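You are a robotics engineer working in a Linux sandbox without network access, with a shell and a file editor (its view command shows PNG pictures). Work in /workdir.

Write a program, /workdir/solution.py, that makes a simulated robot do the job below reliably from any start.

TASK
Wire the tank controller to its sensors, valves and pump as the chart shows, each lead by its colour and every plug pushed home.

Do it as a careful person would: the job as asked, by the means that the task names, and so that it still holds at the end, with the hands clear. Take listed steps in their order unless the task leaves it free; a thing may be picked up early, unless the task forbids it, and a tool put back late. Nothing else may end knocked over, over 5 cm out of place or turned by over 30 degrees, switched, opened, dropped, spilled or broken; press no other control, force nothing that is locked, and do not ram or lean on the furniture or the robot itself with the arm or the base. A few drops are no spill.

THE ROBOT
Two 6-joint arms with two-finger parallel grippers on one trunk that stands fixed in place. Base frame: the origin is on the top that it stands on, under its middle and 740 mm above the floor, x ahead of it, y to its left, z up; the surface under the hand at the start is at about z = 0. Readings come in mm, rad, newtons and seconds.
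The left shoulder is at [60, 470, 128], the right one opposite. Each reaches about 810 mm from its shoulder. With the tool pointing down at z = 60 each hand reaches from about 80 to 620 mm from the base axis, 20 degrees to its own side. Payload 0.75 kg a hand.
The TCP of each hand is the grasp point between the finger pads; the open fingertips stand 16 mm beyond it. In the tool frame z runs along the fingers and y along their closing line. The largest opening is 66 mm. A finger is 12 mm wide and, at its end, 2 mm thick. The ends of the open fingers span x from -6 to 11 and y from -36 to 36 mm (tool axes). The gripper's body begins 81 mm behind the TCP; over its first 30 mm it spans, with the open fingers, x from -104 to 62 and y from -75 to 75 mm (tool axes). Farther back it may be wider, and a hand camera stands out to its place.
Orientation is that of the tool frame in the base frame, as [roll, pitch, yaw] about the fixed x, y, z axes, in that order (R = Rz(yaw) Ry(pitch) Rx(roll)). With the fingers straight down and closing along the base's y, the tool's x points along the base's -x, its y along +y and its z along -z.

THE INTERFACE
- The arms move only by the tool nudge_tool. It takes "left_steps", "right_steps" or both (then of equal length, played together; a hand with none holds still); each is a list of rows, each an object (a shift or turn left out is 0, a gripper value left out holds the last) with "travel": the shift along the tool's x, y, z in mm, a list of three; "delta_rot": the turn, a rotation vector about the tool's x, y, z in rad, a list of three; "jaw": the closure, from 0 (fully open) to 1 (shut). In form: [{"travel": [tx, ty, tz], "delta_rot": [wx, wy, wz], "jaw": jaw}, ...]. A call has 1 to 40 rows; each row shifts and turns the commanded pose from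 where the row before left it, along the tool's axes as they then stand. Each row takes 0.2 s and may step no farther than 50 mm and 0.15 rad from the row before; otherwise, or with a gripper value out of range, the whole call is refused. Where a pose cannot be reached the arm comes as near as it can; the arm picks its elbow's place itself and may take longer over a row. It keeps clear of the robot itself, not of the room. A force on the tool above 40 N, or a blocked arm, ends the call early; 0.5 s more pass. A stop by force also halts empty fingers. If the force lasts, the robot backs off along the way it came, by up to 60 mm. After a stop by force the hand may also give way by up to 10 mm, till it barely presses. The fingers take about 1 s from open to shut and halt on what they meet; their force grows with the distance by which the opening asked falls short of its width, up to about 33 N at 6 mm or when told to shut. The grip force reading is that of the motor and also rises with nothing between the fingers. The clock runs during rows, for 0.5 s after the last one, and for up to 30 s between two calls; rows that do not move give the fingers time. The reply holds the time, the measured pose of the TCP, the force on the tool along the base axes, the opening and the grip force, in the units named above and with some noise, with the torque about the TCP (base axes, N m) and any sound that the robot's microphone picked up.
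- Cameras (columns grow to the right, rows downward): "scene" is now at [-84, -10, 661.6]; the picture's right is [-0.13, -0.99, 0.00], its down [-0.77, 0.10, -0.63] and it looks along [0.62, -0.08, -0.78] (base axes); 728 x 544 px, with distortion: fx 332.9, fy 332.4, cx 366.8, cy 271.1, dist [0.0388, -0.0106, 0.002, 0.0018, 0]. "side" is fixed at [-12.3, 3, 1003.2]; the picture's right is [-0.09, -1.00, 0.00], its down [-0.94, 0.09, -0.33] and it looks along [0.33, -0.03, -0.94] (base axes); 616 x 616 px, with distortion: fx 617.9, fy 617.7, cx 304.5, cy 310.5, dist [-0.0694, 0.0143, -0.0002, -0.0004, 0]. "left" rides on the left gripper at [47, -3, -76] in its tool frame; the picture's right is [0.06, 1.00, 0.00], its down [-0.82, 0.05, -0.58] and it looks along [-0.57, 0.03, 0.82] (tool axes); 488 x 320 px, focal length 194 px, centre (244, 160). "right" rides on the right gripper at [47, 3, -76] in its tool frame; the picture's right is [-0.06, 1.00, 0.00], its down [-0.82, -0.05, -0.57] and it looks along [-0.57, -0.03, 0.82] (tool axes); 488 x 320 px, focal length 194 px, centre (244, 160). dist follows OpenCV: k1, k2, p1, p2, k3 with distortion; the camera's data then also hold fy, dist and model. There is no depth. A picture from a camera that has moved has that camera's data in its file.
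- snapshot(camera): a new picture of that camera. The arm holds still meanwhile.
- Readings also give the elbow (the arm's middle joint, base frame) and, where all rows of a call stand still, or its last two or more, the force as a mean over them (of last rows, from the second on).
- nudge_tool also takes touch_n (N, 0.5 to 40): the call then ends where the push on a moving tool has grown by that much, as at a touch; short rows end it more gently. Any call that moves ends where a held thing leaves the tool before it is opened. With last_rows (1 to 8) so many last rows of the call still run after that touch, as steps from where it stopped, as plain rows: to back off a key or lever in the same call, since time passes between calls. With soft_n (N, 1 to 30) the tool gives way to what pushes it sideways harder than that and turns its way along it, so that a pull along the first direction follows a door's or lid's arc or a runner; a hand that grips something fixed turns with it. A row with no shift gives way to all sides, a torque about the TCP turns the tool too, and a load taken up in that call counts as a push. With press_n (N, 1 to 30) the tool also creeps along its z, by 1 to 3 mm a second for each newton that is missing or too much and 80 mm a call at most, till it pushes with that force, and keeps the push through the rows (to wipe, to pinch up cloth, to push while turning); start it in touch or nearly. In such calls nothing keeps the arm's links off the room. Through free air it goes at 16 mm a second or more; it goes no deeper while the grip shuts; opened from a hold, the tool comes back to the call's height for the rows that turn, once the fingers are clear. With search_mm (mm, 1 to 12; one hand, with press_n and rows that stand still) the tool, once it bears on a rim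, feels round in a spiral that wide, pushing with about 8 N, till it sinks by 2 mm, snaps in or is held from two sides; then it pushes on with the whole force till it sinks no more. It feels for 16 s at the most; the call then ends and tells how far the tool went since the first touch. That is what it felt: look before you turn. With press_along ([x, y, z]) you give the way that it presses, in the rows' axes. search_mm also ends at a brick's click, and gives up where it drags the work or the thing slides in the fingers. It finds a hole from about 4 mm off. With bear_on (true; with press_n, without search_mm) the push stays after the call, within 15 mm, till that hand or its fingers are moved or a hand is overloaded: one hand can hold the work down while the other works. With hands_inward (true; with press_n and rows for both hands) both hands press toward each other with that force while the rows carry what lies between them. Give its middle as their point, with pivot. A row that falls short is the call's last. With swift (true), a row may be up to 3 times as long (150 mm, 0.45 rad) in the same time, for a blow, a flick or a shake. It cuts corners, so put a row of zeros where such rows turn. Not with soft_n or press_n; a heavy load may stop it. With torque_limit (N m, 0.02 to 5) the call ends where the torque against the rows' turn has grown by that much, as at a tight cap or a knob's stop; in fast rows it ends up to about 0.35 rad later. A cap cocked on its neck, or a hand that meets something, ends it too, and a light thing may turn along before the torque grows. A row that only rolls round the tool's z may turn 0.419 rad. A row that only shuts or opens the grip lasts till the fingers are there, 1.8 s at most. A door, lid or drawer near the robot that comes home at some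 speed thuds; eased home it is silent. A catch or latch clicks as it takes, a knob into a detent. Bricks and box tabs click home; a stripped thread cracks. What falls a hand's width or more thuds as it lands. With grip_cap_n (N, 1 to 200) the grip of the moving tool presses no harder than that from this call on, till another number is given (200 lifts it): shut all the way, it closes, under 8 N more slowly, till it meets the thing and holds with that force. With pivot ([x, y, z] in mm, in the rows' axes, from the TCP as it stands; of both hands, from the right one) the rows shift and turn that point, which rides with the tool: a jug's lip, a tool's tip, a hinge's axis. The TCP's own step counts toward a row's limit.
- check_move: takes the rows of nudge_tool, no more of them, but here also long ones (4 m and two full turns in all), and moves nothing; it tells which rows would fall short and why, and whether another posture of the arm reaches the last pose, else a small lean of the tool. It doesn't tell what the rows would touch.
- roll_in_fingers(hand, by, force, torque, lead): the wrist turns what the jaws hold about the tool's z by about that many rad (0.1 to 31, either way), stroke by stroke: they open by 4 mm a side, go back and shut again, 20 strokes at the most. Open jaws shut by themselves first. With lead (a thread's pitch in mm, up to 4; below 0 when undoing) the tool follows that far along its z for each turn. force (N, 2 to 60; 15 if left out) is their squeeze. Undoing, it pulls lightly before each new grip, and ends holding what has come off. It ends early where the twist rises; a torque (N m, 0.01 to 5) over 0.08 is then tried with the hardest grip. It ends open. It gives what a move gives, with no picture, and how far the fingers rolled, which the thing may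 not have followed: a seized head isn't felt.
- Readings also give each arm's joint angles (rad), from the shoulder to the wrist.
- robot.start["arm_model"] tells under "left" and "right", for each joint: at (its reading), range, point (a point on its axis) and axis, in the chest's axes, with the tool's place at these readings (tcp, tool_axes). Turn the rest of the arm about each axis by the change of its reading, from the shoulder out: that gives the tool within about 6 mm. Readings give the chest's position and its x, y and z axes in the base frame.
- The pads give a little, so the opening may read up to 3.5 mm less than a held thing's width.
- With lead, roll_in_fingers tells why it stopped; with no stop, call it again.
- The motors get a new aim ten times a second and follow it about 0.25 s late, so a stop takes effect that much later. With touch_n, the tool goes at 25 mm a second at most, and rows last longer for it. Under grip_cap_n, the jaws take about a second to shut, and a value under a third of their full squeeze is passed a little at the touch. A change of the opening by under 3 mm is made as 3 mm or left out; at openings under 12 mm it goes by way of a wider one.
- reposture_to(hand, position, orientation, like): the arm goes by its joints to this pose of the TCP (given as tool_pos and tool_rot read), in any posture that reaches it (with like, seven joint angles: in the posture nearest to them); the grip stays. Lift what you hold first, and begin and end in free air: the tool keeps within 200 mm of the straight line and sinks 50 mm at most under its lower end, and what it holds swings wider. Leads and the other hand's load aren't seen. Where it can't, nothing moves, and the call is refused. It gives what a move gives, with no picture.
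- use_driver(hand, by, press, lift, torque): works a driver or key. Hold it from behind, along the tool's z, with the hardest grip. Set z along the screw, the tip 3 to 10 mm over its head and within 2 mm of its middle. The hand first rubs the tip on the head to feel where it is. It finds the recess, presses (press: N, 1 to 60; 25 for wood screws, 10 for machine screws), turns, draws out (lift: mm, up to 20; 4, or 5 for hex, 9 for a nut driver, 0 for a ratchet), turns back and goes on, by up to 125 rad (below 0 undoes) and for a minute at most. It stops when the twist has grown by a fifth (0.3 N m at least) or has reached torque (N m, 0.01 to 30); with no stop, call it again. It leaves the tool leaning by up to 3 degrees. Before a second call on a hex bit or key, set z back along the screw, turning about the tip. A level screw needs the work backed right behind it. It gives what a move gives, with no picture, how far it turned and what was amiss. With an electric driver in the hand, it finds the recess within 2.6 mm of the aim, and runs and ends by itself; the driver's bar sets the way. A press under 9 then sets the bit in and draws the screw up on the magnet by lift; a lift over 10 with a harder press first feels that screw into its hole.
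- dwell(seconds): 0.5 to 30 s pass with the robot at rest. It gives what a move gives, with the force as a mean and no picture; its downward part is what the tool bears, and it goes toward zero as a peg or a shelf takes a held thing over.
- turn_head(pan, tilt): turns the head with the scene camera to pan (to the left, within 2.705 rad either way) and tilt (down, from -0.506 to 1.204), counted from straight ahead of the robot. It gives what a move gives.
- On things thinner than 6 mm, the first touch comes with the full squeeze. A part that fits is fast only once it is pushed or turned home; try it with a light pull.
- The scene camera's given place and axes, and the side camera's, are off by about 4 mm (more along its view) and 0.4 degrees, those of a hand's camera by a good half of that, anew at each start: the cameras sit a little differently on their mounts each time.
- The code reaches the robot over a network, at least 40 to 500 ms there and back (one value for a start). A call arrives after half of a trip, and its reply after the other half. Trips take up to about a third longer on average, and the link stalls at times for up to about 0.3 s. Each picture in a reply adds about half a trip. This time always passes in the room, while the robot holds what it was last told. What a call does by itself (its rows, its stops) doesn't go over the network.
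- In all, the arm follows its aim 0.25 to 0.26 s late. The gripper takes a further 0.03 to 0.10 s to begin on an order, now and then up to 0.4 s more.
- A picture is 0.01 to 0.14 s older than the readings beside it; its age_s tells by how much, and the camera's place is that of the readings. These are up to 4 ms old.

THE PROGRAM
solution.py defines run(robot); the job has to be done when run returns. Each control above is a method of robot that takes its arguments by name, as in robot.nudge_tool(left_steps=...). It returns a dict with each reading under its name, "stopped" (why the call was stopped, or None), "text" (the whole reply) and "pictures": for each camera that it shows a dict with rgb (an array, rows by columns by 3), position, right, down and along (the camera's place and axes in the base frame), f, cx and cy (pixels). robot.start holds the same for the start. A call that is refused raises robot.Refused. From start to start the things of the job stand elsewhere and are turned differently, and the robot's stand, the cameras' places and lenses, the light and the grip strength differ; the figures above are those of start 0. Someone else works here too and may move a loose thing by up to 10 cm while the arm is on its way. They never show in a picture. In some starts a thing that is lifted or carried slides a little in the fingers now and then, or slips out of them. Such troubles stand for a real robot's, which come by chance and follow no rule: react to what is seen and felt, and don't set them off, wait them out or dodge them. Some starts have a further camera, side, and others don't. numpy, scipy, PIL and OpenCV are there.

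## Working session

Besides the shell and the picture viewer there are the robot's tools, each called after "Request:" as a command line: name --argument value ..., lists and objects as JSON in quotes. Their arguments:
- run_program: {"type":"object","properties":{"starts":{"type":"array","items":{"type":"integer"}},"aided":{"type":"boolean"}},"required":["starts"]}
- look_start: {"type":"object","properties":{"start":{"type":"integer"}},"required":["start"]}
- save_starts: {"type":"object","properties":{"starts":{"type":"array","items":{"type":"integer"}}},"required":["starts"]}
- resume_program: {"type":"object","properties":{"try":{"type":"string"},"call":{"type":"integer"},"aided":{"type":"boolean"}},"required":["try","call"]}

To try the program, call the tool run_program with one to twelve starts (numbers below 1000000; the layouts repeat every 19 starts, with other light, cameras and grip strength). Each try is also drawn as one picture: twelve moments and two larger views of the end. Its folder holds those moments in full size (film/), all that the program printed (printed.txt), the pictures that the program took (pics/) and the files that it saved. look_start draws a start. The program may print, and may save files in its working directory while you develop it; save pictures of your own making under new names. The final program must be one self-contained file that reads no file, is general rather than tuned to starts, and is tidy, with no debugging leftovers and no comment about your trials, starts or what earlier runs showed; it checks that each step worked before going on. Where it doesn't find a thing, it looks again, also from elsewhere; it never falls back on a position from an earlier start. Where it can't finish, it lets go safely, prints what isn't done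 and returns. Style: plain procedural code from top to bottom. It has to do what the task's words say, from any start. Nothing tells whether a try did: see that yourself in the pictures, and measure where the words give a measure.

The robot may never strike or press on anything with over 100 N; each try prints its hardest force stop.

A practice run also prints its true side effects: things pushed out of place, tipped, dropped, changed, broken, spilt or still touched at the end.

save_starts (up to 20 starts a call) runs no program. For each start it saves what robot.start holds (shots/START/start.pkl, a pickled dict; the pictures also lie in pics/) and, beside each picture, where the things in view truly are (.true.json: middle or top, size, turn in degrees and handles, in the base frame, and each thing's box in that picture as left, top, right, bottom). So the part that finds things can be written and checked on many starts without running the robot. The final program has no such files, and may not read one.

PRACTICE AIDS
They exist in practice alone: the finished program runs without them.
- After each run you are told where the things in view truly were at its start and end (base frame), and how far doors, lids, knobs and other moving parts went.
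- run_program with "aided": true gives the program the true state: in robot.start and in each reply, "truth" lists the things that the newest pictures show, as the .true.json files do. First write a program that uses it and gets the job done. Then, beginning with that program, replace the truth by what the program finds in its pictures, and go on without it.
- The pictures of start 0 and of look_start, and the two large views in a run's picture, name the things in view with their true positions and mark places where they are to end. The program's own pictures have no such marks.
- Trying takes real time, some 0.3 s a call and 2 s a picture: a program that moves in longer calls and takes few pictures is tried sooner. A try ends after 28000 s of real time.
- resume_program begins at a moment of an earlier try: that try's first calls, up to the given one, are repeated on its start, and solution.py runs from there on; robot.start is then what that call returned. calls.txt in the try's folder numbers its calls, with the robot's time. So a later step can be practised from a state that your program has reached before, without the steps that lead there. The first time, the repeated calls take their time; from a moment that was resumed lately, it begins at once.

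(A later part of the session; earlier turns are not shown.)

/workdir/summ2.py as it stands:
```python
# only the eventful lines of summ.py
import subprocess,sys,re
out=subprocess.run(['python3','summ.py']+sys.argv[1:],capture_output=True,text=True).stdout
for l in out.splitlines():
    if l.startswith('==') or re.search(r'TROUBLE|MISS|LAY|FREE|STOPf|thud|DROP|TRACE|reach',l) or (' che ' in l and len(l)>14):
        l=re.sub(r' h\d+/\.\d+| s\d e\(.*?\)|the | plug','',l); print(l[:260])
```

```bash
cd /workdir && ls && wc -l src/*.py && cat build.py && python3 summ2.py 025 | head -150
```

```text
__pycache__
build.py
dv.py
e1.py
e2.py
e3.py
e4.py
e5.py
ed.py
edge.py
ex.py
ex2.py
fit0.py
fit1.pkl
fit1.py
fit2.py
fit3.py
fit4.py
fit5.py
kin.py
lib.py
log.txt
mont.py
o0.pkl
o0.txt
o1.pkl
o1.txt
old
pics
pl.py
runs
shots
show.py
show2.py
show3.py
show4.py
sol_018.py
solution.py
src
src_018
src_020
src_024
start0
summ.py
summ2.py
sv.py
t1.py
t10.py
t11.py
t12.py
t13.py
t14.py
t15.py
t16.py
t17.py
t18.py
t19.py
t2.py
t20.py
t21.py
t22.py
t23.py
t24.py
t25.py
t26.py
t27.py
t28.py
t29.py
t3.py
t30.py
t31.py
t32.py
t33.py
t34.py
t35.py
t4.py
t5.py
t6.py
t7.py
t8.py
t9.py
v
  251 src/a_base.py
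  218 src/b_bench.py
  234 src/c_leads.py
  216 src/d_motion.py
  130 src/e_survey.py
  306 src/f_pick.py
  173 src/g_insert.py
  235 src/h_job.py
 1763 total
import glob,sys
src=''.join(open(f).read() for f in sorted(glob.glob('/workdir/src/*.py')))
if len(sys.argv)>1 and sys.argv[1]=='final':
    src=''.join(l for l in src.splitlines(True) if not l.rstrip().endswith('#DBG'))
else:
    src+='''

import pickle,traceback,time
np.set_printoptions(precision=1,suppress=True,linewidth=200)
REC=[]; ST=dict(t=0,truth=None); OUT=open('log.txt','w')
def log(*a): print('%6.1f'%ST['t'],*a,file=OUT,flush=True)
def record(kind,**k):
    if 'camera' in k: k['camera']=Record(**{n:v for n,v in vars(k['camera']).items() if n!='images'}); k['truth']=ST['truth']
    REC.append(dict(kind=kind,t=ST['t'],**k))
class suppress:
    def __init__(s,*k): s.k=k
    def __enter__(s): pass
    def __exit__(s,t,v,b):
        if t and issubclass(t,s.k): log('TROUBLE',v); return True
class Proxy:
    def __init__(s,r): s.r=r; s.start=r.start; s.Refused=r.Refused
    def __getattr__(s,n):
        def call(**k):
            r=getattr(s.r,n)(**k); ST['t']=r.get('time_s',ST['t'])
            if r.get('truth'): ST['truth']=r['truth']
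            if ST['t']>CAP: raise TimeoutError('dev cap')
            x=[l for l in r.get('text','').split('\\n') if l and not l.startswith(('left_','right_','chest','head ','time','stop')) and 'joints allow' not in l]
            if x and n!='snapshot': log('   TEXT',x)
            return r
        return call
real_run=run
def run(robot):
    try: real_run(Proxy(robot))
    except Exception: log(traceback.format_exc()); print('EXCEPTION',traceback.format_exc()[-300:])
    finally: pickle.dump(dict(rec=REC,start={k:v for k,v in robot.start.items()}),open('rec.pkl','wb'))
'''
    src+='CAP=%s\n'%(sys.argv[1] if len(sys.argv)>1 else 700)
    if len(sys.argv)>2:
        import pickle,base64,zlib
        exec(open('/workdir/lib.py').read().replace('for f in','for f in'))
        D=pickle.load(open('/workdir/runs/%s/rec.pkl'%sys.argv[2],'rb')); T=float(sys.argv[3]); R=D['rec']
        sc=[r for r in R if r['kind']=='scene' and r['t']<T+1][-1]
        st={k:v for k,v in D['start'].items() if k not in('truth','text')}
        st['pictures']={h:{**st['pictures'][h],'rgb':np.zeros((2,2,3))} for h in('left','right')}
        blob=dict(start=st,fits={r['arm']:r['fit'] for r in R if r['kind']=='fit'},seated=sc['seated'],bench=sc['bench'])
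        src+='BLOB=%r\n'%base64.b64encode(pickle.dumps(blob,2))
        src+='''
def real_run(robot):
    import base64
    B=pickle.loads(base64.b64decode(BLOB)); seated=B['seated']
    job=Record(robot=robot,arms=[make_arm(B['start'],n,seated) for n in('left','right')],bench=B['bench'],head=None,names={},seated=seated)
    for a in job.arms: a.fit=B['fits'][a.name]; note_readings(a,robot.dwell(seconds=.5))
    wires=[Record(colour=c,port=p,device=d) for p,(c,d) in enumerate((('green',7),('blue',5),('red',8),('yellow',6),('white',9)))]
    %s
'''%(sys.argv[4] if len(sys.argv)>4 else 'print(wire_up(job,wires))')
open('/workdir/solution.py','w').write(src)
print(len(src.splitlines()),'lines')
== 025_start47
 189 yel 3: w13.4 TROUBLE(a cable came up with yellow) LAY
 218 yel 3: w13.4 TROUBLE(a cable came up with yellow) LAY
== 025_start49
 222 gre 7: w13.6 TROUBLE(green was not taken by its barrel alone) LAY
 248 gre 7: w13.6 LAY
 274 gre 7: w13.6 LAY
 300 gre 7: w13.6 LAY
 455 yel 3: w14.0 TROUBLE(yellow was not taken by its barrel alone) LAY
 483 yel 3: w13.6 TROUBLE(a cable came up with yellow) LAY
== 025_start51
 232 gre 7: STOPf TROUBLE(right arm met something) DROP 0.0
 374 yel 3: w15.0 TROUBLE(yellow was not taken by its barrel alone) LAY ["right hand out of reach, approached as far as arm can: STOPf
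 405 yel 3: w16.1 TROUBLE(yellow was not taken by its barrel alone) LAY
 434 yel 3: w13.6 TROUBLE(a cable came up with yellow) LAY
 465 yel 3: FREE yellow left [-182. -26. 2.5] [ 0. 180. 0.] -1 PULL [-182. -26. 2.5] [ 0. 180. 0.] 2.1
 651 che 8: 10>7.3 18>8.2 24>8.2 29>8.3 34>8.8
== 025_start52
  68 whi 9: w13.4 10>-0.7 MISS 10>3.2 18>7.7* 18>7.8*
 472 yel 3: w15.7 TROUBLE(yellow was not taken by its barrel alone) LAY
 502 yel 3: w13.8 TROUBLE(a cable came up with yellow) LAY
 612 che 9: 10>7.6 18>7.7 24>7.8 29>7.9 34>9.0
== 025_start53
 349 yel 3: TROUBLE(right fingers came down on something)
 367 yel 3: FREE yellow right [-168. -46. 2.5] [-91.9 91.9 0.  PULL [-168. -38. 2.5] [-91.9 91.9 0. ] 3.3 TROUBLE(a cable holds right hand back)
 392 yel 3: w13.5 TROUBLE(a cable came up with yellow) LAY
 509 blu 1: w13.8 TROUBLE(a cable came up with blue) LAY
 609 che 7: 10>7.5 18>8.1 24>8.1 29>8.1 STOPb 34>9.5
== 025_start54
 277 red 2: FREE red right [-122. -184. 2.5] [ 49.7 -120.1 0.  PULL [-124. -184. 2.5] [ 49.7 -120.1 0. ] 2.1
 398 gre 0: w13.4 10>-0.9 MISS 10>3.4 18>8.2* 18>8.3*
== 025_start55
  96 whi 4: w13.7 10>-1.8 MISS 10>1.8 18>3.6 STOPb 24>7.6* STOPb 24>7.7*
 143 red 8: w14.4 TROUBLE(a cable came up with red) LAY
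 210 red 2: w13.7 TROUBLE(a cable came up with red) LAY
 235 red 2: w13.7 TROUBLE(a cable came up with red) LAY
== 025_start56
 270 gre 7: w13.8 TROUBLE(a cable came up with green) LAY
 308 gre 7: w16.1 TROUBLE(green was not taken by its barrel alone) LAY
 341 gre 7: w6.8 TROUBLE(green was not taken by its barrel alone) LAY
 371 gre 7: FREE green right [-104. -74. 2.5] [42.4 42.4 0. ]  PULL [-108. -78. 2.5] [42.4 42.4 0. ] 0.3
 399 gre 7: w13.8 LAY
 569 yel 3: w13.5 TROUBLE(a cable came up with yellow) LAY
 602 yel 3: TROUBLE(fingers cannot get at yellow)
 614 yel 3: FREE red right [-136. -236. 2.5] [35.4 35.4 0. ] - PULL [-136. -234. 2.5] [35.4 35.4 0. ] 0.3
 643 yel 3: w13.5 TROUBLE(a cable came up with yellow) LAY
 841 che 4: 10>8.1 18>8.4 24>8.4 STOPb 29>8.3 STOPb 34>9.7
== 025_start57
 333 gre 0: w14.4 10>-0.5 MISS 10>2.9 18>4.3 24>8.6* 24>8.6*
 389 blu 5: w13.7 TROUBLE(blue has shifted in fingers) LAY
== 025_start58
 145 whi 9: w13.5 TROUBLE(white has shifted in fingers) LAY
 293 red 2: w14.3 STOPf TROUBLE(right arm met something) DROP 0.0
== 025_start60
  59 whi 9: TROUBLE(neither hand can get at plug)
  59 whi 9: FREE white right [ -26. -174. 2.5] [-63.6 63.6 0.  PULL [ -28. -176. 2.5] [-63.6 63.6 0. ] 2.2
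 160 yel 6: w13.3 TROUBLE(a cable came up with yellow) LAY
 199 yel 6: w13.3 TROUBLE(a cable came up with yellow) LAY
 284 yel 3: w13.3 LAY
 340 red 8: w14.4 TROUBLE(a cable came up with red) LAY
 406 red 2: w13.7 TROUBLE(red was not taken by its barrel alone) LAY
 474 gre 7: w14.8 TROUBLE(green was not taken by its barrel alone) LAY
== 025_start61
 330 yel 3: w13.9 LAY
```

```bash
cd /workdir && cp -r src src_025 && python3 build.py final && sed -n 1,480p solution.py
```

```text
1714 lines
"""Wires the tank controller to its devices as the chart shows.

Lengths are in mm, angles in rad, forces in N. Once the equipment is found, places are in the bench
frame: origin on the mat under the middle port, x into the front faces, y along the row, z up.
A pose is a position and a matrix whose columns are the axes.
"""
from contextlib import suppress
from itertools import product
from types import SimpleNamespace as Record

import cv2
import numpy as np
from scipy.ndimage import distance_transform_edt, map_coordinates
from scipy.optimize import least_squares, linear_sum_assignment
from scipy.sparse.csgraph import minimum_spanning_tree, shortest_path
from scipy.spatial.transform import Rotation

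X, Y, Z = np.eye(3)


class Trouble(Exception):
    """A step did not work out."""


class HemmedIn(Trouble):
    """A plug cannot be taken where it lies; cover is the colour of a lead that lies over it."""

    def __init__(self, text, cover=None):
        super().__init__(text)
        self.cover = cover


# ---------------------------------------------------------------- geometry

FINGERS_DOWN = np.diag([-1.0, 1.0, -1.0])


def unit(v):
    return v / np.linalg.norm(v, axis=-1, keepdims=True)


def wrap(angle):
    return (angle + np.pi) % (2 * np.pi) - np.pi


def turn(vector):
    """Rotation matrix of a rotation vector."""
    return cv2.Rodrigues(np.asarray(vector, float))[0]


def turn_vector(matrix):
    return Rotation.from_matrix(matrix).as_rotvec()


def tool_axes(heading, lean, roll=0.0):
    """Fingers down with the tool's -x toward heading, leaning back and rolled about that heading."""
    return turn(Z * heading) @ turn(X * roll) @ turn(-Y * lean) @ FINGERS_DOWN


def tool_angles(axes):
    heading, roll, pitch = Rotation.from_matrix(axes @ FINGERS_DOWN).as_euler("ZXY")
    return np.array([heading, -pitch, roll])


def grid(xs, ys, zs, step=16):
    """Points that fill a box."""
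    return np.array(list(product(*(np.linspace(a, b, int((b - a) / step) + 2) for a, b in (xs, ys, zs)))))


def shifted(pose, shift):
    return pose[0] + shift, pose[1]


def to_bench(place, pose):
    """A pose of the base frame in the bench frame, whose x, y and heading are place."""
    back = turn(-Z * place[2])
    return back @ (pose[0] - [place[0], place[1], 0]), back @ pose[1]


def to_base(place, pose):
    forth = turn(Z * place[2])
    return forth @ pose[0] + [place[0], place[1], 0], forth @ pose[1]


# ---------------------------------------------------------------- arm model

JOINTS = [0, 1, 3, 4, 5, 6]
HAND_BODY = np.concatenate([grid((-27, 27), (-76, 76), (-111, -69)), grid((-116, -30), (-45, 45), (-140, -88)),
                            grid((30, 62), (-25, 25), (-100, -68))])
SHOULDER_RADIUS, TRUNK_RADIUS = 106.0, 35.0

# What the calibration finds for each arm, and how far each value may be off at first.
JOINT_ERROR, CAMERA_SHIFT, CAMERA_TURN, BENCH, DEVICES = (slice(0, 6), slice(6, 9), slice(9, 12), slice(12, 15),
                                                          slice(15, 20))
SPREAD = np.r_[[0.035] * 6, [2.4] * 3, [0.004] * 3, 5, 5, 0.02, [8] * 5]


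def make_arm(start, name, seated):
    model = start["arm_model"][name]
    chest = np.array(start["chest position"]).round()
    arm = Record(name=name, side=1 if name == "left" else -1, zero=np.array(model["at"])[JOINTS],
                 limits=np.array(model["range"])[JOINTS], points=np.array(model["point"])[JOINTS] + chest,
                 axes=unit(np.array(model["axis"])[JOINTS]), tcp=np.array(model["tcp"]) + chest,
                 tool=Rotation.from_matrix(np.array(model["tool_axes"]).T).as_matrix(),
                 fit=np.zeros(len(SPREAD)), first_fit=None, views=[], seated=seated,
                 command=None, way=np.zeros(6), drag=np.zeros((2, 6)), parked=False, holding=None, picked_at=None,
                 stopped=None, snapped=False)
    note_readings(arm, start)
    camera = make_camera(start["pictures"][name])
    position, axes = arm.read
    arm.mount = (axes.T @ (camera.position - position), axes.T @ camera.axes)
    return arm


def note_readings(arm, reply):
    arm.read = (np.array(reply[arm.name + "_tool_pos"], float),
                Rotation.from_euler("xyz", reply[arm.name + "_tool_rot"]).as_matrix())
    arm.joints = inverse(arm, arm.read, np.array(reply[arm.name + "_joint angles"])[JOINTS])[0]
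    arm.opening = reply[arm.name + "_grip_width"]
    arm.force = np.array(reply[arm.name + "_force"])


def forward(arm, joints):
    """TCP position, tool axes and Jacobian in the base frame at these joint angles."""
    rotation, shift = np.eye(3), np.zeros(3)
    axes, points = np.empty((6, 3)), np.empty((6, 3))
    for j in range(6):
        axes[j], points[j] = rotation @ arm.axes[j], rotation @ arm.points[j] + shift
        rotation = rotation @ turn(arm.axes[j] * (joints[j] - arm.zero[j]))
        shift = points[j] - rotation @ arm.points[j]
    position = rotation @ arm.tcp + shift
    return position, rotation @ arm.tool, np.vstack([np.cross(axes, position - points).T, axes.T])


def inverse(arm, pose, joints):
    """Joint angles for a pose of the base frame, searched from the given ones, and whether they reach it."""
    joints = np.array(joints, float)
    for _ in range(25):
        position, axes, jacobian = forward(arm, joints)
        step = np.linalg.solve(jacobian, np.r_[pose[0] - position, turn_vector(pose[1] @ axes.T)])
        size = np.abs(step).max()
        joints += step * min(1.0, 0.35 / max(size, 1e-9))
        if size < 1e-3:
            return joints, True
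    return joints, False


def true_pose(arm, joints=None, fit=None):
    """Where the tool truly is in the bench frame when the joints read like this."""
    joints = arm.joints if joints is None else joints
    fit = arm.fit if fit is None else fit
    return to_bench(fit[BENCH], forward(arm, joints + fit[JOINT_ERROR])[:2])


def bearing(arm, pose):
    """The direction from the arm's shoulder to its wrist, with the tool at this pose of the base frame."""
    wrist = pose[0] - np.linalg.norm(arm.points[4] - arm.tcp) * pose[1][:, 2] - arm.points[0]
    return np.arctan2(wrist[1], wrist[0])


def body_gap(arm, pose):
    """How far the hand is from the arm's shoulder and the trunk, at this pose of the base frame."""
    points = pose[0] + HAND_BODY @ pose[1].T
    return min(np.linalg.norm(points - arm.points[0], axis=1).min() - SHOULDER_RADIUS,
               np.linalg.norm(points[:, :2], axis=1).min() - TRUNK_RADIUS)


def posture(arm, pose, near=None, bend=0.5, tilt=0.25, gap=8.0):
    """The joint readings that put the tool at a pose, or None if it is out of easy reach."""
    pose = to_base(arm.fit[BENCH], pose)
    if body_gap(arm, pose) < gap:
        return None
    if near is None:
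        around = bearing(arm, pose)
        near = np.array([around * arm.axes[0, 2], 0.1, 1.7, 0, 1.3,
                         wrap(tool_angles(pose[1])[0] - around) * np.sign(arm.axes[5, 2])])
    joints, reached = inverse(arm, pose, near + arm.fit[JOINT_ERROR])
    joints -= arm.fit[JOINT_ERROR]
    inside = (joints > arm.limits[:, 0] + 0.05).all() and (joints < arm.limits[:, 1] - 0.05).all()
    return joints if reached and inside and joints[2] > bend and joints[4] > tilt else None


# ---------------------------------------------------------------- cameras

def make_camera(picture):
    axes = Rotation.from_matrix(np.array([picture["right"], picture["down"], picture["along"]]).T).as_matrix()
    return Record(position=np.array(picture["position"], float), axes=axes, rgb=np.asarray(picture["rgb"]),
                  focal=np.array([picture["f"], picture.get("fy", picture["f"])]),
                  centre=np.array([picture["cx"], picture["cy"]]), dist=picture.get("dist"))


def placed(camera, position, axes):
    return Record(**{**vars(camera), "position": position, "axes": axes})


def nudged(camera, change):
    """The camera shifted by change[:3] and turned by change[3:6]."""
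    return placed(camera, camera.position + change[:3], turn(change[3:6]) @ camera.axes)


def in_tool(arm, camera, fit=None):
    """A hand camera in its tool frame."""
    fit = arm.fit if fit is None else fit
    return placed(camera, arm.mount[0] + fit[CAMERA_SHIFT], turn(fit[CAMERA_TURN]) @ arm.mount[1])


def on_hand(arm, camera, fit=None):
    """A hand camera at its true place."""
    position, axes = true_pose(arm, camera.joints, fit)
    camera = in_tool(arm, camera, fit)
    return placed(camera, position + axes @ camera.position, axes @ camera.axes)


def project(camera, points):
    local = (points - camera.position) @ camera.axes
    flat = local[..., :2] / np.maximum(local[..., 2:], 1.0)
    if camera.dist is not None:
        k1, k2, p1, p2, k3 = camera.dist
        x, y = np.clip(flat[..., 0], -1.6, 1.6), np.clip(flat[..., 1], -1.6, 1.6)
        r = x * x + y * y
        gain = 1 + r * (k1 + r * (k2 + r * k3))
        flat = np.stack([x * gain + 2 * p1 * x * y + p2 * (r + 2 * x * x),
                         y * gain + p1 * (r + 2 * y * y) + 2 * p2 * x * y], -1)
    return flat * camera.focal + camera.centre


def rectify(camera, image, origin, across, down, size):
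    """The image on a plane: pixel (column, row) shows origin + column * across + row * down."""
    columns, rows = np.meshgrid(np.arange(size[0]), np.arange(size[1]))
    pixels = project(camera, origin + columns[..., None] * across + rows[..., None] * down)
    return cv2.remap(image, pixels.astype(np.float32), None, cv2.INTER_LINEAR)


def sample(image, pixels):
    return map_coordinates(image, [pixels[..., 1], pixels[..., 0]], order=1, cval=0.0)


def finger_corners(opening, side):
    """Corners of one finger in the tool frame, from the tip up."""
    return np.array([[x, side * (opening / 2 + y), z]
                     for z, xs, ys in ((16, (-4, 9), (0, 2)), (-38, (-23, 25), (4, 24)), (-55, (-30, 30), (5, 27)))
                     for x in xs for y in ys], float)


def free_of_fingers(arm, camera, margin=5):
    """1 where the fingers do not hide the view."""
    mask = np.ones(camera.rgb.shape[:2], np.uint8)
    for side in (1, -1):
        outline = project(in_tool(arm, camera), finger_corners(camera.opening, side))
        cv2.fillConvexPoly(mask, cv2.convexHull(outline.astype(np.int32)), 0)
    return cv2.erode(mask, np.ones((2 * margin + 1,) * 2), borderValue=0).astype(np.float32)


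# ---------------------------------------------------------------- the equipment and its edges
# Sockets are numbered: first the ports from left to right, then the devices from left to right.

PORTS = 5
PORT_PLACES = 46.0 * (PORTS // 2 - np.arange(PORTS))
SOCKET_HEIGHT = 40.0
CONTROLLER_HEIGHT = 78.4
DEVICE_HEIGHT = 72.5
NAME_HEIGHT = 61.9


def label_edges(centre, across, along, count):
    """Points on the rim of a white label: place, direction toward the bright side, surface normal."""
    normal = unit(np.cross(across, along))
    edges = []
    for sign in (1, -1):
        edges += [(centre + sign * along + t * across, -sign * unit(along), normal)
                  for t in np.linspace(-0.8, 0.8, count)]
        edges += [(centre + sign * across + t * along, -sign * unit(across), normal) for t in (-0.6, 0, 0.6)]
    return edges


def ring_edges(radius, sign, count):
    ways = [np.array([0, np.cos(a), np.sin(a)]) for a in np.arange(count) * 2 * np.pi / count]
    return [(SOCKET_HEIGHT * Z + radius * way, sign * way, -X) for way in ways]


PORT_EDGES = np.array(label_edges(np.array([-0.2, 0, 64.0]), -9.2 * Y, 8.3 * Z, 4)
                      + label_edges(np.array([15.0, 0, CONTROLLER_HEIGHT]), -10.2 * Y, 9.4 * X, 4)
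                      + ring_edges(7.2, 1, 16) + ring_edges(9.75, -1, 16))
DEVICE_EDGES = np.array(label_edges(np.array([-0.2, 0, NAME_HEIGHT]), -31.2 * Y, 6.6 * Z, 7) + ring_edges(7.3, 1, 32))


def socket_edges(sockets):
    """Edge points around the given sockets, and the socket of each."""
    parts = [PORT_EDGES if socket < PORTS else DEVICE_EDGES for socket in sockets]
    return np.concatenate(parts), np.repeat(sockets, [len(part) for part in parts])


def socket_places(fit):
    """The y of every socket."""
    return np.r_[PORT_PLACES, fit[DEVICES]]


def edge_places(fit, edges, owners):
    return edges[:, 0] + socket_places(fit)[owners, None] * Y


def picture_normals(camera, points, inward, along):
    """Pixels of edge points, and the edges' normals in the picture, toward the inward side."""
    pixels = project(camera, points)
    tangent = project(camera, points + 0.1 * along) - pixels
    normals = unit(np.c_[-tangent[:, 1], tangent[:, 0]] + 1e-12)
    return pixels, normals * np.sign((normals * (project(camera, points + 0.1 * inward) - pixels)).sum(1))[:, None]


def seen_edges(camera, points, edges):
    """Pixels and normals of the equipment's edges, and which of them face the camera."""
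    pixels, normals = picture_normals(camera, points, edges[:, 1], np.cross(edges[:, 1], edges[:, 2]))
    sight = unit(points - camera.position)
    return pixels, normals, ((sight * edges[:, 2]).sum(1) < -0.35) & (sight @ camera.axes[:, 2] > 0.6)


def find_steps(image, pixels, normals, reach):
    """The sharpest rise of a grey image, or change of a colour image, along each normal: its pixel and steepness."""
    offsets = np.arange(-reach - 0.5, reach + 0.51, 0.25)
    probes = pixels[:, None] + offsets[:, None] * normals[:, None]
    values = np.array([sample(channel, probes) for channel in cv2.split(image)])
    rise = values[..., 4:] - values[..., :-4]
    rise = rise[0] if len(rise) == 1 else np.linalg.norm(rise, axis=0)
    best = rise.argmax(1)
    steepness = rise.max(1)
    near = np.abs(np.arange(rise.shape[1]) - best[:, None]) <= 5
    weights = np.maximum(rise - 0.6 * steepness[:, None], 0) * near + 1e-9
    found = (weights * offsets[2:-2]).sum(1) / weights.sum(1)
    return pixels + found[:, None] * normals, steepness * ((best > 0) & (best < rise.shape[1] - 1))


def edge_image(camera):
    """The red channel sets the labels and socket rings off best."""
    red = camera.rgb[..., 0].astype(np.float32)
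    return cv2.GaussianBlur(red / np.percentile(red, 97), (0, 0), 0.6)


def slopes(camera, blur):
    image = cv2.GaussianBlur(edge_image(camera), (0, 0), blur)
    slope = np.dstack([cv2.Sobel(image, -1, 1, 0), cv2.Sobel(image, -1, 0, 1)])
    return slope / (np.linalg.norm(slope, axis=2, keepdims=True) + 0.2)


def nearest(image, pixels):
    columns = np.clip(pixels[..., 0].round().astype(int), 0, image.shape[1] - 1)
    return image[np.clip(pixels[..., 1].round().astype(int), 0, image.shape[0] - 1), columns]


def agreement(slope, pixels, normals):
    """How well the picture's slopes agree with edges expected at these pixels."""
    return (nearest(slope, pixels) * normals).sum((-1, -2))


def tealness(rgb):
    return np.log((rgb[..., 1:].min(-1) + 12.0) / (rgb[..., 0] + 12.0))


def find_controller(camera):
    """x, y and heading of the bench frame from a picture of the head camera, or None."""
    top = rectify(camera, tealness(camera.rgb), np.array([620, 400, 60.0]), -4 * Y, -4 * X, (200, 100))
    row, column = np.unravel_index(cv2.blur(top, (60, 25)).argmax(), top.shape)
    edges, owners = socket_edges(range(PORTS))
    points = edges[:, 0] + PORT_PLACES[owners, None] * Y
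    slope = slopes(camera, 0.7)
    shifts = np.mgrid[-60:61:2, -70:71:2, 0:1].reshape(3, -1).T
    best_score, best_place = 0.15 * len(edges), None
    for heading in np.radians([-6, -3, 0, 3, 6]):
        place = np.array([580 - 4 * row, 400 - 4 * column, heading])
        trial = placed(camera, *to_bench(place, (camera.position, camera.axes)))
        scores = agreement(slope, project(trial, points + shifts[:, None]), seen_edges(trial, points, edges)[1])
        if scores.max() > best_score:
            best_score, best_place = scores.max(), place + turn(Z * heading) @ shifts[scores.argmax()]
    return best_place


def find_devices(camera):
    """The y of the five dark sockets beside the controller, or None."""
    face = cv2.blur(rectify(camera, edge_image(camera), np.array([0, -600, SOCKET_HEIGHT - 20]), Y, Z, (1201, 41)), (7, 5))
    around = np.min([np.roll(face, shift, (0, 1))
                     for shift in ((0, 15), (0, -15), (14, 0), (14, 14), (14, -14), (-20, 0))], 0)
    places = np.arange(-600.0, 601)
    darkness = ((around - face) / (around + 0.1))[17:24].max(0)
    darkness *= (np.abs(places) > 150) & (np.abs(places) < 560) & (face[40] > 1.05 * face[3])
    found = []
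    while len(found) < PORTS and darkness.max() > 0.1:
        found.append(places[darkness.argmax()])
        darkness[np.abs(places - found[-1]) < 60] = 0
    return sorted(found, reverse=True) if len(found) == PORTS else None


def rough_aim(camera, mask, points, edges, reach):
    """The change of the camera's pose that brings the expected edges roughly onto those in the picture."""
    slope = slopes(camera, 1.3) * mask[..., None]
    shifts = np.mgrid[-reach:reach + 1:2, -reach:reach + 1:2].reshape(2, -1).T
    best_score, best_change = -np.inf, None
    for roll, closer in product(*(step * np.arange(-count, count + 1) for step, count in ((0.03, reach // 9), (7, reach // 14)))):
        trial = nudged(camera, np.outer([closer, roll], camera.axes[:, 2]).ravel())
        pixels, normals, facing = seen_edges(trial, points, edges)
        trials = pixels[facing] + shifts[:, None]
        scores = agreement(slope, trials, normals[facing]) / (nearest(mask, trials).sum(1) + 30)
        right, down = shifts[scores.argmax()] * 0.9 / camera.focal
        if scores.max() > best_score:
            best_score, best_change = scores.max(), np.r_[closer * camera.axes[:, 2], camera.axes @ [down, -right, roll]]
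    return best_change


def match_edges(camera, mask, fit, sockets, reach, spread):
    """The change of the camera's pose that fits the edges around these sockets, and the edges found."""
    edges, owners = socket_edges(sockets)
    points = edge_places(fit, edges, owners)
    image = edge_image(camera)
    change = rough_aim(camera, mask, points, edges, reach)
    for reach in (4, 3, 2.5, 2, 1.5):
        pixels, normals, facing = seen_edges(nudged(camera, change), points, edges)
        found, steepness = find_steps(image, pixels, normals, reach)
        expected = facing & (sample(mask, pixels) > 0.99)
        good = expected & (steepness > 0.025)

        def misfit(change):
            apart = project(nudged(camera, change), points[good]) - found[good]
            return np.r_[(apart * normals[good]).sum(1) / 0.5, change / spread]

        result = least_squares(misfit, change, loss="soft_l1", x_scale=spread, ftol=1e-4)
        change = result.x
    good[good] = np.abs(result.fun[:-6]) < 1.6
    return Record(change=change, edges=edges[good], owners=owners[good], pixels=found[good], normals=normals[good],
                  share=good.sum() / max(expected.sum(), 1))


# ---------------------------------------------------------------- calibrating an arm on the equipment

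def calibrate(arm):
    """Fit the arm's errors and the equipment's place to all the arm's views of the equipment."""
    def misfit(fit):
        parts = [(fit - arm.first_fit) / SPREAD]
        for camera, match in arm.views:
            apart = project(on_hand(arm, camera, fit), edge_places(fit, match.edges, match.owners)) - match.pixels
            parts.append((apart * match.normals).sum(1) * 10 / np.sqrt(len(apart) + 40))
        return np.concatenate(parts)

    arm.fit = least_squares(misfit, arm.fit, x_scale=SPREAD, ftol=1e-3).x


def devices_in_view(camera, mask, fit):
    """The fit with each device that the picture shows moved along the row onto its edges."""
    fit, slope = fit.copy(), slopes(camera, 0.7) * mask[..., None]
    shifts = np.arange(-14, 14.1, 0.5)
    for device in range(PORTS):
        points = DEVICE_EDGES[:, 0] + fit[DEVICES][device] * Y
        _, normals, facing = seen_edges(camera, points, DEVICE_EDGES)
        scores = agreement(slope, project(camera, points[facing] + shifts[:, None, None] * Y), normals[facing])
        if scores.max() > 0.3 * len(points):
            fit[DEVICES][device] += shifts[scores.argmax()]
    return fit


def add_view(arm, camera):
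    """Find the equipment in a hand picture and add it to the arm's calibration; False if it isn't found."""
    doubt = 1 / (1 + len(arm.views))
    view, mask, spread = on_hand(arm, camera), free_of_fingers(arm, camera), np.r_[[20 * doubt] * 3, [0.1] * 3]
    match = match_edges(view, mask, arm.fit, range(2 * PORTS if arm.views else PORTS), 8 + 2 * int(18 * doubt), spread)
    view = nudged(view, match.change)
    match = match_edges(view, mask, devices_in_view(view, mask, arm.fit), range(2 * PORTS), 4, spread)
    if match.share < 0.8 or len(match.pixels) < 30:
        return False
    arm.views.append((camera, match))
    calibrate(arm)
    return True


# ---------------------------------------------------------------- seeing the leads
# A plug is the middle of its barrel and the direction of its pin; its parts are measured from there.

BARREL_END, BARREL_RADIUS = 9.35, 7.47
BOOT_END, BOOT_RADIUS = -17.8, 4.0
COLLAR_END, COLLAR_RADIUS = 18.5, 7.4
PIN_END = 27.2
CABLE_RADIUS = 2.5

# Logarithm of red, green and blue against the mat, less its mean.
```

```bash
cd /workdir && sed -n 480,880p solution.py
```

```text
# Logarithm of red, green and blue against the mat, less its mean.
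TINTS = {"red": [0.75, -0.38, -0.37], "green": [-0.25, 0.31, -0.06], "blue": [-0.44, -0.08, 0.52],
         "yellow": [0.56, 0.25, -0.81], "white": [0.08, -0.07, -0.01]}


def contrast(camera, mask, centre, size):
    """Logarithm of the picture over the colour of the mat around centre."""
    points = np.r_[min(centre[0], -size / 2), centre[1], 0] + size / 20 * np.mgrid[-20:21, -20:21, 0:1].reshape(3, -1).T
    pixels = project(camera, points[points[:, 0] < -10])
    seen = nearest(camera.rgb, pixels[sample(mask, pixels) > 0.99])
    mat = np.median(seen if len(seen) > 20 else camera.rgb[mask > 0], axis=0)
    return np.log((camera.rgb + 8.0) / (mat + 8.0)).astype(np.float32)


def likeness(contrast, colour):
    """From 0 to 1, how much each pixel looks like a lead of this colour."""
    tint, brightness = np.array(TINTS[colour], np.float32), contrast.mean(-1)
    hue = contrast - brightness[..., None]
    if colour == "white":
        pale = np.clip(2 - np.linalg.norm(hue - tint, axis=-1) / 0.08, 0, 1)
        return np.clip((brightness - 0.06) / 0.27, 0, 1) * pale
    along = hue @ tint / (tint @ tint)
    aside = np.linalg.norm(hue - along[..., None] * tint, axis=-1) / np.linalg.norm(tint)
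    return np.clip((along - 1.5 * aside) / 0.7, 0, 1)


def colour_images(camera, mask, centre, size):
    """For every lead's colour, how much each pixel looks like it."""
    shades = contrast(camera, mask, centre, size)
    return {colour: likeness(shades, colour) * mask for colour in TINTS}


def other_leads(images, colour):
    return np.max([image for name, image in images.items() if name != colour], 0)


def patch(along, across, weight):
    points = list(product(along, across))
    return [(u, v, weight / len(points)) for u, v in points]


# Where a plug shows its colour (weights above 0) and where it doesn't.
PLUG_PATTERN = np.array(patch((-8, -4, 0, 4, 9), (-5.5, 0, 5.5), 0.7) + patch((-13, -17), (-2, 2), 0.12)
                        + patch((-23, -27, -31, -35), (0,), 0.18) + patch((-7, 1, 9), (-12, 12), -0.35)
                        + patch((-16, -21, -26), (-7.5, 7.5), -0.35) + patch((15, 18), (-4, 0, 4), -0.12)
                        + patch((24, 30, 36), (-3, 0, 3), -0.25))


CABLE_PATTERN = np.array(patch((-12, -6, 0, 6, 12), (0,), 1.0) + patch((-8, 0, 8), (-8, 8), -1.0))
FINGER_PATTERN = np.array(patch(range(-10, 11, 5), range(-15, 16, 3), 1.0))


def pattern_scores(camera, image, pattern, centres, headings):
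    """How well a level pattern fits the image at each centre and heading."""
    turned = np.array([(pattern * [1, 1, 0]) @ turn(Z * heading).T for heading in headings])
    return sample(image, project(camera, centres[:, None, None] + turned)) @ pattern[:, 2]


def best_plug(camera, image, around, reach, step, headings):
    """The level plug near a point that fits the colour image best."""
    count = int(reach / step)
    centres = around + step * np.mgrid[-count:count + 1, -count:count + 1, 0:1].reshape(3, -1).T
    scores = pattern_scores(camera, image, PLUG_PATTERN, centres, headings)
    place, heading = np.unravel_index(scores.argmax(), scores.shape)
    return Record(centre=centres[place], axis=turn(Z * headings[heading]) @ X, score=scores.max())


def heading_of(plug):
    return np.arctan2(plug.axis[1], plug.axis[0])


def find_plugs(camera, image, low, high, height, count=4):
    """Plugs lying at this height between two corners, the clearest first."""
    size = ((np.array(high) - low) / 2).astype(int)
    origin = np.r_[low, height]
    top = rectify(camera, image, origin, 2 * X, 2 * Y, size)
    thick = cv2.GaussianBlur(top, (0, 0), 2.2) - 0.7 * cv2.GaussianBlur(top, (0, 0), 7)
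    plugs = []
    while len(plugs) < count and thick.max() > 0.22:
        row, column = np.unravel_index(thick.argmax(), thick.shape)
        cv2.circle(thick, (int(column), int(row)), 9, 0, -1)
        plug = best_plug(camera, image, origin + [2 * column, 2 * row, 0], 7.5, 2.5, np.radians(np.arange(0, 360, 12)))
        plugs.append(best_plug(camera, image, plug.centre, 2, 1, heading_of(plug) + np.radians(np.arange(-9, 10, 3))))
    plugs.sort(key=lambda plug: -plug.score)
    return [plug for k, plug in enumerate(plugs)
            if all(np.linalg.norm(plug.centre - other.centre) > 14 for other in plugs[:k])]


def find_stretches(camera, images, colour, low, high):
    """Places between two corners where a lead's cable lies; one that scores over 0.3 has room for the fingers."""
    centres = np.mgrid[low[0]:high[0]:2, low[1]:high[1]:2, CABLE_RADIUS:CABLE_RADIUS + 1].reshape(3, -1).T
    centres = centres[sample(images[colour], project(camera, centres)) > 0.3]
    headings = np.radians(np.arange(0, 180, 10))
    others = (other_leads(images, colour) > 0.35).astype(np.float32)
    cable = pattern_scores(camera, images[colour], CABLE_PATTERN, centres, headings)
    scores = cable - 9 * pattern_scores(camera, others, FINGER_PATTERN, centres, headings)
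    return [Record(centre=centre, axis=turn(Z * headings[score.argmax()]) @ X, score=score.max())
            for centre, score, clear in zip(centres, scores, cable) if clear.max() > 0.3]


def lengths_along(stretches, point):
    """How far it is along a cable from a point near it to each of its stretches."""
    places = np.array([point[:2]] + [stretch.centre[:2] for stretch in stretches])
    apart = np.linalg.norm(places[:, None] - places, axis=2) + 0.01
    return shortest_path(np.maximum(apart * (apart < 16), minimum_spanning_tree(apart).toarray()), directed=False, indices=0)[1:]


def pin_end(plug):
    return plug.centre + PIN_END * plug.axis


def beside_plug(camera, plug):
    """1 where the picture shows anything but this plug."""
    ring = [unit(np.cross(plug.axis, Z)) * np.cos(a) + Z * np.sin(a) for a in np.arange(8) * np.pi / 4]
    body = np.array([plug.centre + along * plug.axis + radius * way for way in ring
                     for along, radius in ((BOOT_END - 4, 5), (-BARREL_END, 8.5), (COLLAR_END, 8.5), (PIN_END, 3))])
    mask = np.ones(camera.rgb.shape[:2], np.float32)
    return cv2.fillConvexPoly(mask, cv2.convexHull(project(camera, body).round().astype(np.int32)), 0)


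def changed(plug, change):
    return Record(centre=plug.centre + change[:3], axis=turn(change[3:]) @ plug.axis)


def outline_spots(camera, plug):
    """Spots on a plug's visible edges: place along it, radius, angle from the camera's side, and 1 for a rim."""
    spots = []
    for start, end, radius, count in ((BOOT_END, -BARREL_END - 3, BOOT_RADIUS, 3), (-BARREL_END, BARREL_END, BARREL_RADIUS, 7),
                                      (BARREL_END, COLLAR_END, COLLAR_RADIUS, 3)):
        spots += product(np.linspace(start + 1.5, end - 1.5, count), [radius], (-90, 90), [0])
    near, far = np.linspace(-60, 60, 9), (-135, -120, -105, 105, 120, 135)
    sight = unit(camera.position - plug.centre) @ plug.axis
    spots += product([BARREL_END], [BARREL_RADIUS], near, [1])
    spots += product([COLLAR_END], [COLLAR_RADIUS], near, [1])
    spots += product([-BARREL_END], [BARREL_RADIUS], near, [1])
    spots += product([BOOT_END], [BOOT_RADIUS], near[::2], [1])
    if sight < -0.35:
        spots += product([-BARREL_END], [BARREL_RADIUS], far, [1])
        spots += product([BOOT_END], [BOOT_RADIUS], (-130, -110, 110, 130), [1])
    return np.array(spots)


def outline(camera, plug, spots):
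    """Points of the edges in space, with the directions across and along them."""
    along, radius, angle, rim = spots.T[..., None]
    sight = camera.position - plug.centre
    sight -= (sight @ plug.axis) * plug.axis
    angle = np.where(rim, np.radians(angle), np.sign(angle) * np.arccos(radius / np.linalg.norm(sight)))
    outward = np.cos(angle) * unit(sight) + np.sin(angle) * np.cross(plug.axis, unit(sight))
    return (plug.centre + along * plug.axis + radius * outward, np.where(rim, plug.axis, outward),
            np.where(rim, np.cross(plug.axis, outward), plug.axis))


def tones(camera):
    return cv2.GaussianBlur(np.sqrt(camera.rgb / np.float32(np.percentile(camera.rgb, 95))), (0, 0), 0.6)


def search_plug(camera, plug, shifts, turns):
    """Of all these shifts and turns of a plug, the one whose edges fit the picture best, and how well."""
    image = cv2.GaussianBlur(tones(camera), (0, 0), 0.6)
    slope = np.stack([cv2.Sobel(image, -1, 1, 0), cv2.Sobel(image, -1, 0, 1)], -1)
    products = np.stack([(slope[..., i] * slope[..., j]).sum(2) for i, j in ((0, 0), (0, 1), (1, 1))], -1)
    total = products[..., :1] + products[..., 2:]
    grain = np.dstack([products[..., 0] - products[..., 2], 2 * products[..., 1]]) / (total + 0.04)
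    spots = outline_spots(camera, plug)
    best = Record(score=-np.inf)
    for spin in turns:
        points, across, along = outline(camera, changed(plug, np.r_[0, 0, 0, spin]), spots)
        x, y = picture_normals(camera, points, across, along)[1].T
        scores = agreement(grain, project(camera, points + shifts[:, None]), np.c_[x * x - y * y, 2 * x * y]) / len(spots)
        if scores.max() > best.score:
            best = Record(**vars(changed(plug, np.r_[shifts[scores.argmax()], spin])), score=scores.max())
    return best


def fit_plug(camera, plug, spread):
    """The plug moved onto its edges in the picture by about spread at most; scored by the share of them found."""
    spots, image, change = outline_spots(camera, plug), tones(camera), np.zeros(6)
    for reach in (2, 1.5, 1.25):
        pixels, normals = picture_normals(camera, *outline(camera, changed(plug, change), spots))
        found, steepness = find_steps(image, pixels, normals, reach)
        weights = np.clip(steepness / 0.04 - 0.25, 0, 1) / 0.35

        def misfit(change):
            apart = project(camera, outline(camera, changed(plug, change), spots)[0]) - found
            return np.r_[(apart * normals).sum(1) * weights, change / spread]

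        result = least_squares(misfit, change, loss="soft_l1", x_scale=spread, ftol=1e-4)
        change = result.x
    fitted = changed(plug, change)
    fitted.score = np.mean((weights > 0.5) & (np.abs(result.fun[:-6]) < 0.7 * weights))
    return fitted


def colour_shares(camera, images, plug, start=BOOT_END + 2, end=COLLAR_END):
    """The share of a plug's near side, between two places along it, that shows each colour."""
    along, across = np.array(list(product(np.arange(max(start, BOOT_END), min(end, COLLAR_END), 1.0), (-0.5, 0, 0.5)))).T
    side = unit(np.cross(plug.axis, camera.position - plug.centre))
    outward = across[:, None] * side + 0.85 * np.cross(side, plug.axis)
    radius = np.where(along < -BARREL_END, BOOT_RADIUS, BARREL_RADIUS)
    pixels = project(camera, plug.centre + along[:, None] * plug.axis + radius[:, None] * outward)
    off_bright_collar = along < BARREL_END - 2
    return {colour: np.mean((nearest(image, pixels) > 0.5) & (off_bright_collar | (colour != "white")))
            for colour, image in images.items()}


def cover_of(camera, images, plug, colour, along):
    """The colour of another lead that lies across a plug where the fingers take it, or None."""
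    shares = {**colour_shares(camera, images, plug, along - 9, along + 9), colour: 0}
    return max(shares, key=shares.get) if max(shares.values()) > 0.09 else None


def cables_beside(arm, picture):
    """For each side of the held plug, whether the picture shows a cable right behind the fingertips."""
    camera, hold = in_tool(arm, picture), arm.holding
    free = cv2.erode(free_of_fingers(arm, picture, 1) * beside_plug(camera, hold), np.ones((5, 5)))
    cv2.line(free, *(project(camera, hold.centre - back * hold.axis).astype(int).tolist() for back in (10, 45)), 0, 22)
    image = cv2.GaussianBlur(np.log(picture.rgb + np.float32(8)), (0, 0), 1.4)
    steepness = (np.dstack([cv2.Sobel(image, -1, 1, 0), cv2.Sobel(image, -1, 0, 1)]) ** 2).sum(2)
    edges = free * steepness / (steepness + 0.25)
    zones = [cv2.convexHull(project(camera, grid((4, 28), side, (12, 20))).astype(np.int32)) for side in ((-12, 0), (0, 12))]
    return np.array([(cv2.fillConvexPoly(np.zeros_like(edges), zone, 1) * edges).sum() > 125 for zone in zones])


# ---------------------------------------------------------------- keeping clear of the equipment

def hand_points(opening):
    """Points on the hand in the tool frame."""
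    parts = [HAND_BODY]
    for side in (1, -1):
        tip, middle, root = finger_corners(opening, side).reshape(3, 4, 3)
        parts += [tip + share * (middle - tip) for share in np.linspace(0, 1, 7)] + [root]
    return np.concatenate(parts)


def equipment_boxes(arm):
    """Two corners each of the controller, the chart, the devices, their tall parts and the places of seated plugs."""
    boxes = [[(0, -125, 0), (90, 125, CONTROLLER_HEIGHT)], [(150, -300, 0), (320, 300, 400)]]
    for y in arm.fit[DEVICES]:
        boxes += [[(0, y - 33, 0), (44, y + 33, DEVICE_HEIGHT)], [(40, y - 30, 0), (115, y + 30, 135)]]
    for y in socket_places(arm.fit)[sorted(arm.seated)]:
        boxes += [[(-42, y - 8, SOCKET_HEIGHT - 8), (0, y + 8, SOCKET_HEIGHT + 8)]]
    return np.array(boxes)


def clearance(arm, poses, points):
    """For each pose, the least distance of these points of the tool frame from the equipment."""
    boxes = equipment_boxes(arm)
    gaps = []
    for position, axes in poses:
        places = (position + points @ axes.T)[:, None]
        gaps.append(np.linalg.norm(places - np.clip(places, boxes[:, 0], boxes[:, 1]), axis=2).min())
    return np.array(gaps)


# ---------------------------------------------------------------- moving the arms
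# A joint rests short of its command by its sag and its friction; commands are set ahead by as much.

FRICTION, FRICTION_PER_SAG = 2.6e-3, 0.56
SAG_PER_MM = np.array([0, 4.0, 2.9, 14, 7, 0]) * 1e-5
STIFFNESS = np.array([75, 250, 250, 70, 135, 9]) * 1e3
WIDEST = 66.0


def sag_of(arm, joints):
    _, axes, jacobian = forward(arm, joints)
    return SAG_PER_MM * (jacobian[2] + np.cross(jacobian[3:].T, -150 * axes[:, 2])[:, 2])


def lead_of(arm, joints, way):
    """How far the command must be ahead of joints that last moved this way."""
    sag = sag_of(arm, joints)
    return sag + way * (FRICTION + FRICTION_PER_SAG * np.abs(sag)) + np.where(way > 0, *arm.drag)


def send(job, arm, commands, opening=None, rest=0):
    """Command a series of joint angles, and listen for a plug's snap."""
    rows = []
    for joints in commands:
        (start, axes), goal = arm.command, forward(arm, joints)[:2]
        spin = turn_vector(axes.T @ goal[1])
        count = int(max(np.linalg.norm(goal[0] - start) / 49, np.linalg.norm(spin) / 0.148)) + 1
        for _ in range(count):
            rows.append({"travel": (axes.T @ (goal[0] - start) / count).tolist(), "delta_rot": (spin / count).tolist()})
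            axes = axes @ turn(spin / count)
        arm.command = goal
    rows = (rows or [{}]) + [{}] * rest
    if opening is not None:
        rows[0] = {**rows[0], "jaw": 1 - opening / WIDEST}
    arm.parked = False
    for first in range(0, len(rows), 40):
        reply = job.robot.nudge_tool(**{arm.name + "_steps": rows[first:first + 40]})
        note_readings(arm, reply)
        arm.snapped |= any(line.startswith("heard") and "snap" in line for line in reply["text"].splitlines())
        arm.stopped = reply["stopped"] or "out of reach" in reply["text"]
        if arm.stopped:
            arm.command = forward(arm, arm.joints + sag_of(arm, arm.joints))[:2]
            break


def follow(job, arm, path, opening=None, rest=0, free=True):
    """Move the joints along a path; in free air, learn from where they come to rest."""
    commands, last, moved = [], arm.joints, np.zeros(6, bool)
    for joints in path:
        moving = np.abs(joints - last) > 8e-4
        arm.way = np.where(moving, np.sign(joints - last), arm.way)
        last, moved = np.where(moving, joints, last), moved | moving
        commands.append(joints + lead_of(arm, joints, arm.way))
    send(job, arm, commands, opening, rest)
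    if free and arm.stopped:
        raise Trouble("the " + arm.name + " arm met something")
    if free:
        arm.drag += 0.5 * np.clip(path[-1] - arm.joints, -0.004, 0.004) * moved * np.array([arm.way > 0, arm.way < 0])
        arm.drag = np.clip(arm.drag, -0.015, 0.015)


def unwound(arm, pose):
    """Heading, lean and roll of a pose, with the heading within half a turn of the arm's bearing."""
    angles = tool_angles(pose[1])
    around = bearing(arm, to_base(arm.fit[BENCH], pose)) - arm.fit[BENCH][2]
    return np.r_[around + wrap(angles[0] - around), angles[1:]]


def line(arm, start, goal, step=28.0):
    """Poses from start to goal, easing off at both ends."""
    first, last = unwound(arm, start), unwound(arm, goal)
    count = int(max(np.linalg.norm(goal[0] - start[0]) / step, np.abs(last - first).max() / 0.1) + 1.5)
    shares = (1 - np.cos(np.pi * np.arange(1, count + 1) / count)) / 2
    return [(start[0] + share * (goal[0] - start[0]), tool_axes(*(first + share * (last - first)))) for share in shares]


def route(arm, stops, step=28.0):
    """Poses on straight lines from the tool's pose through these stops."""
    return [pose for start, goal in zip([true_pose(arm)] + stops, stops) for pose in line(arm, start, goal, step)]


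def trace(arm, poses):
    """The joint path through these poses, or None."""
    path = [arm.joints]
    for pose in poses:
        path.append(posture(arm, pose, path[-1], bend=0.2, tilt=0.05, gap=-4))
        if path[-1] is None or np.abs(path[-1] - path[-2]).max() > 0.6:
            return None
    return path[1:]


def move(job, arm, goal, step=28.0, **how):
    """Go straight to a pose."""
    path = trace(arm, route(arm, [goal], step))
    if path is None:
        raise Trouble("the " + arm.name + " arm cannot get there")
    follow(job, arm, path, **how)


def raised(pose, height):
    return shifted(pose, Z * max(height - pose[0][2], 0))


def travel(job, arm, goal, opening=None, height=95.0, rest=0):
    """Go to a pose over the leads and clear of the equipment."""
    start = true_pose(arm)
    points = hand_points(max(arm.opening, opening or 0))
    if arm.holding:
        points = np.r_[points, [pin_end(arm.holding)]]
    needed = min(14, clearance(arm, [start, goal], points).min() - 1)
    for extra, back in ((0, 0), (0, 50), (40, 0), (40, 50), (90, 0), (90, 90)):
        ends = [raised(pose, height + extra) for pose in (start, goal)]
        away = [shifted(pose, -X * np.clip(pose[0][0] + 50 + back, 0, back)) for pose in ends]
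        stops = [start]
        for stop in (ends[0], away[0], away[1], ends[1], goal):
            if np.linalg.norm(stop[0] - stops[-1][0]) > 3 or stop is goal:
                stops.append(stop)
        poses = route(arm, stops[1:])
        path = trace(arm, poses) if clearance(arm, poses, points).min() >= needed else None
        if path is not None:
            follow(job, arm, path, opening, rest)
            return
    raise Trouble("the " + arm.name + " arm finds no clear way")


def settle(job, arm, goal, point, tolerance):
    """Correct the tool until a point of its frame is within tolerance (along x, y, z) of where goal has it."""
    for attempt in range(6):
        position, axes = true_pose(arm)
        error = position + axes @ point - goal[0] - goal[1] @ point
        if attempt > 1 and np.linalg.norm(error) > 7:
            raise Trouble("something holds the " + arm.name + " hand back")
        if np.linalg.norm(error / tolerance) < 1 + 0.15 * attempt:
            break
        move(job, arm, goal)


def park(job, arm):
    """Take the arm out of the head camera's view; the last step also makes its commanded pose known exactly."""
    if arm.parked:
        return
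    home = (arm.points[0] * [1, 1, 0] + [200, 0, 280], FINGERS_DOWN)
    for _ in range(0 if arm.command is None else 3):
        try:
            travel(job, arm, to_bench(arm.fit[BENCH], shifted(home, -15 * Z)), WIDEST, height=130)
            break
```

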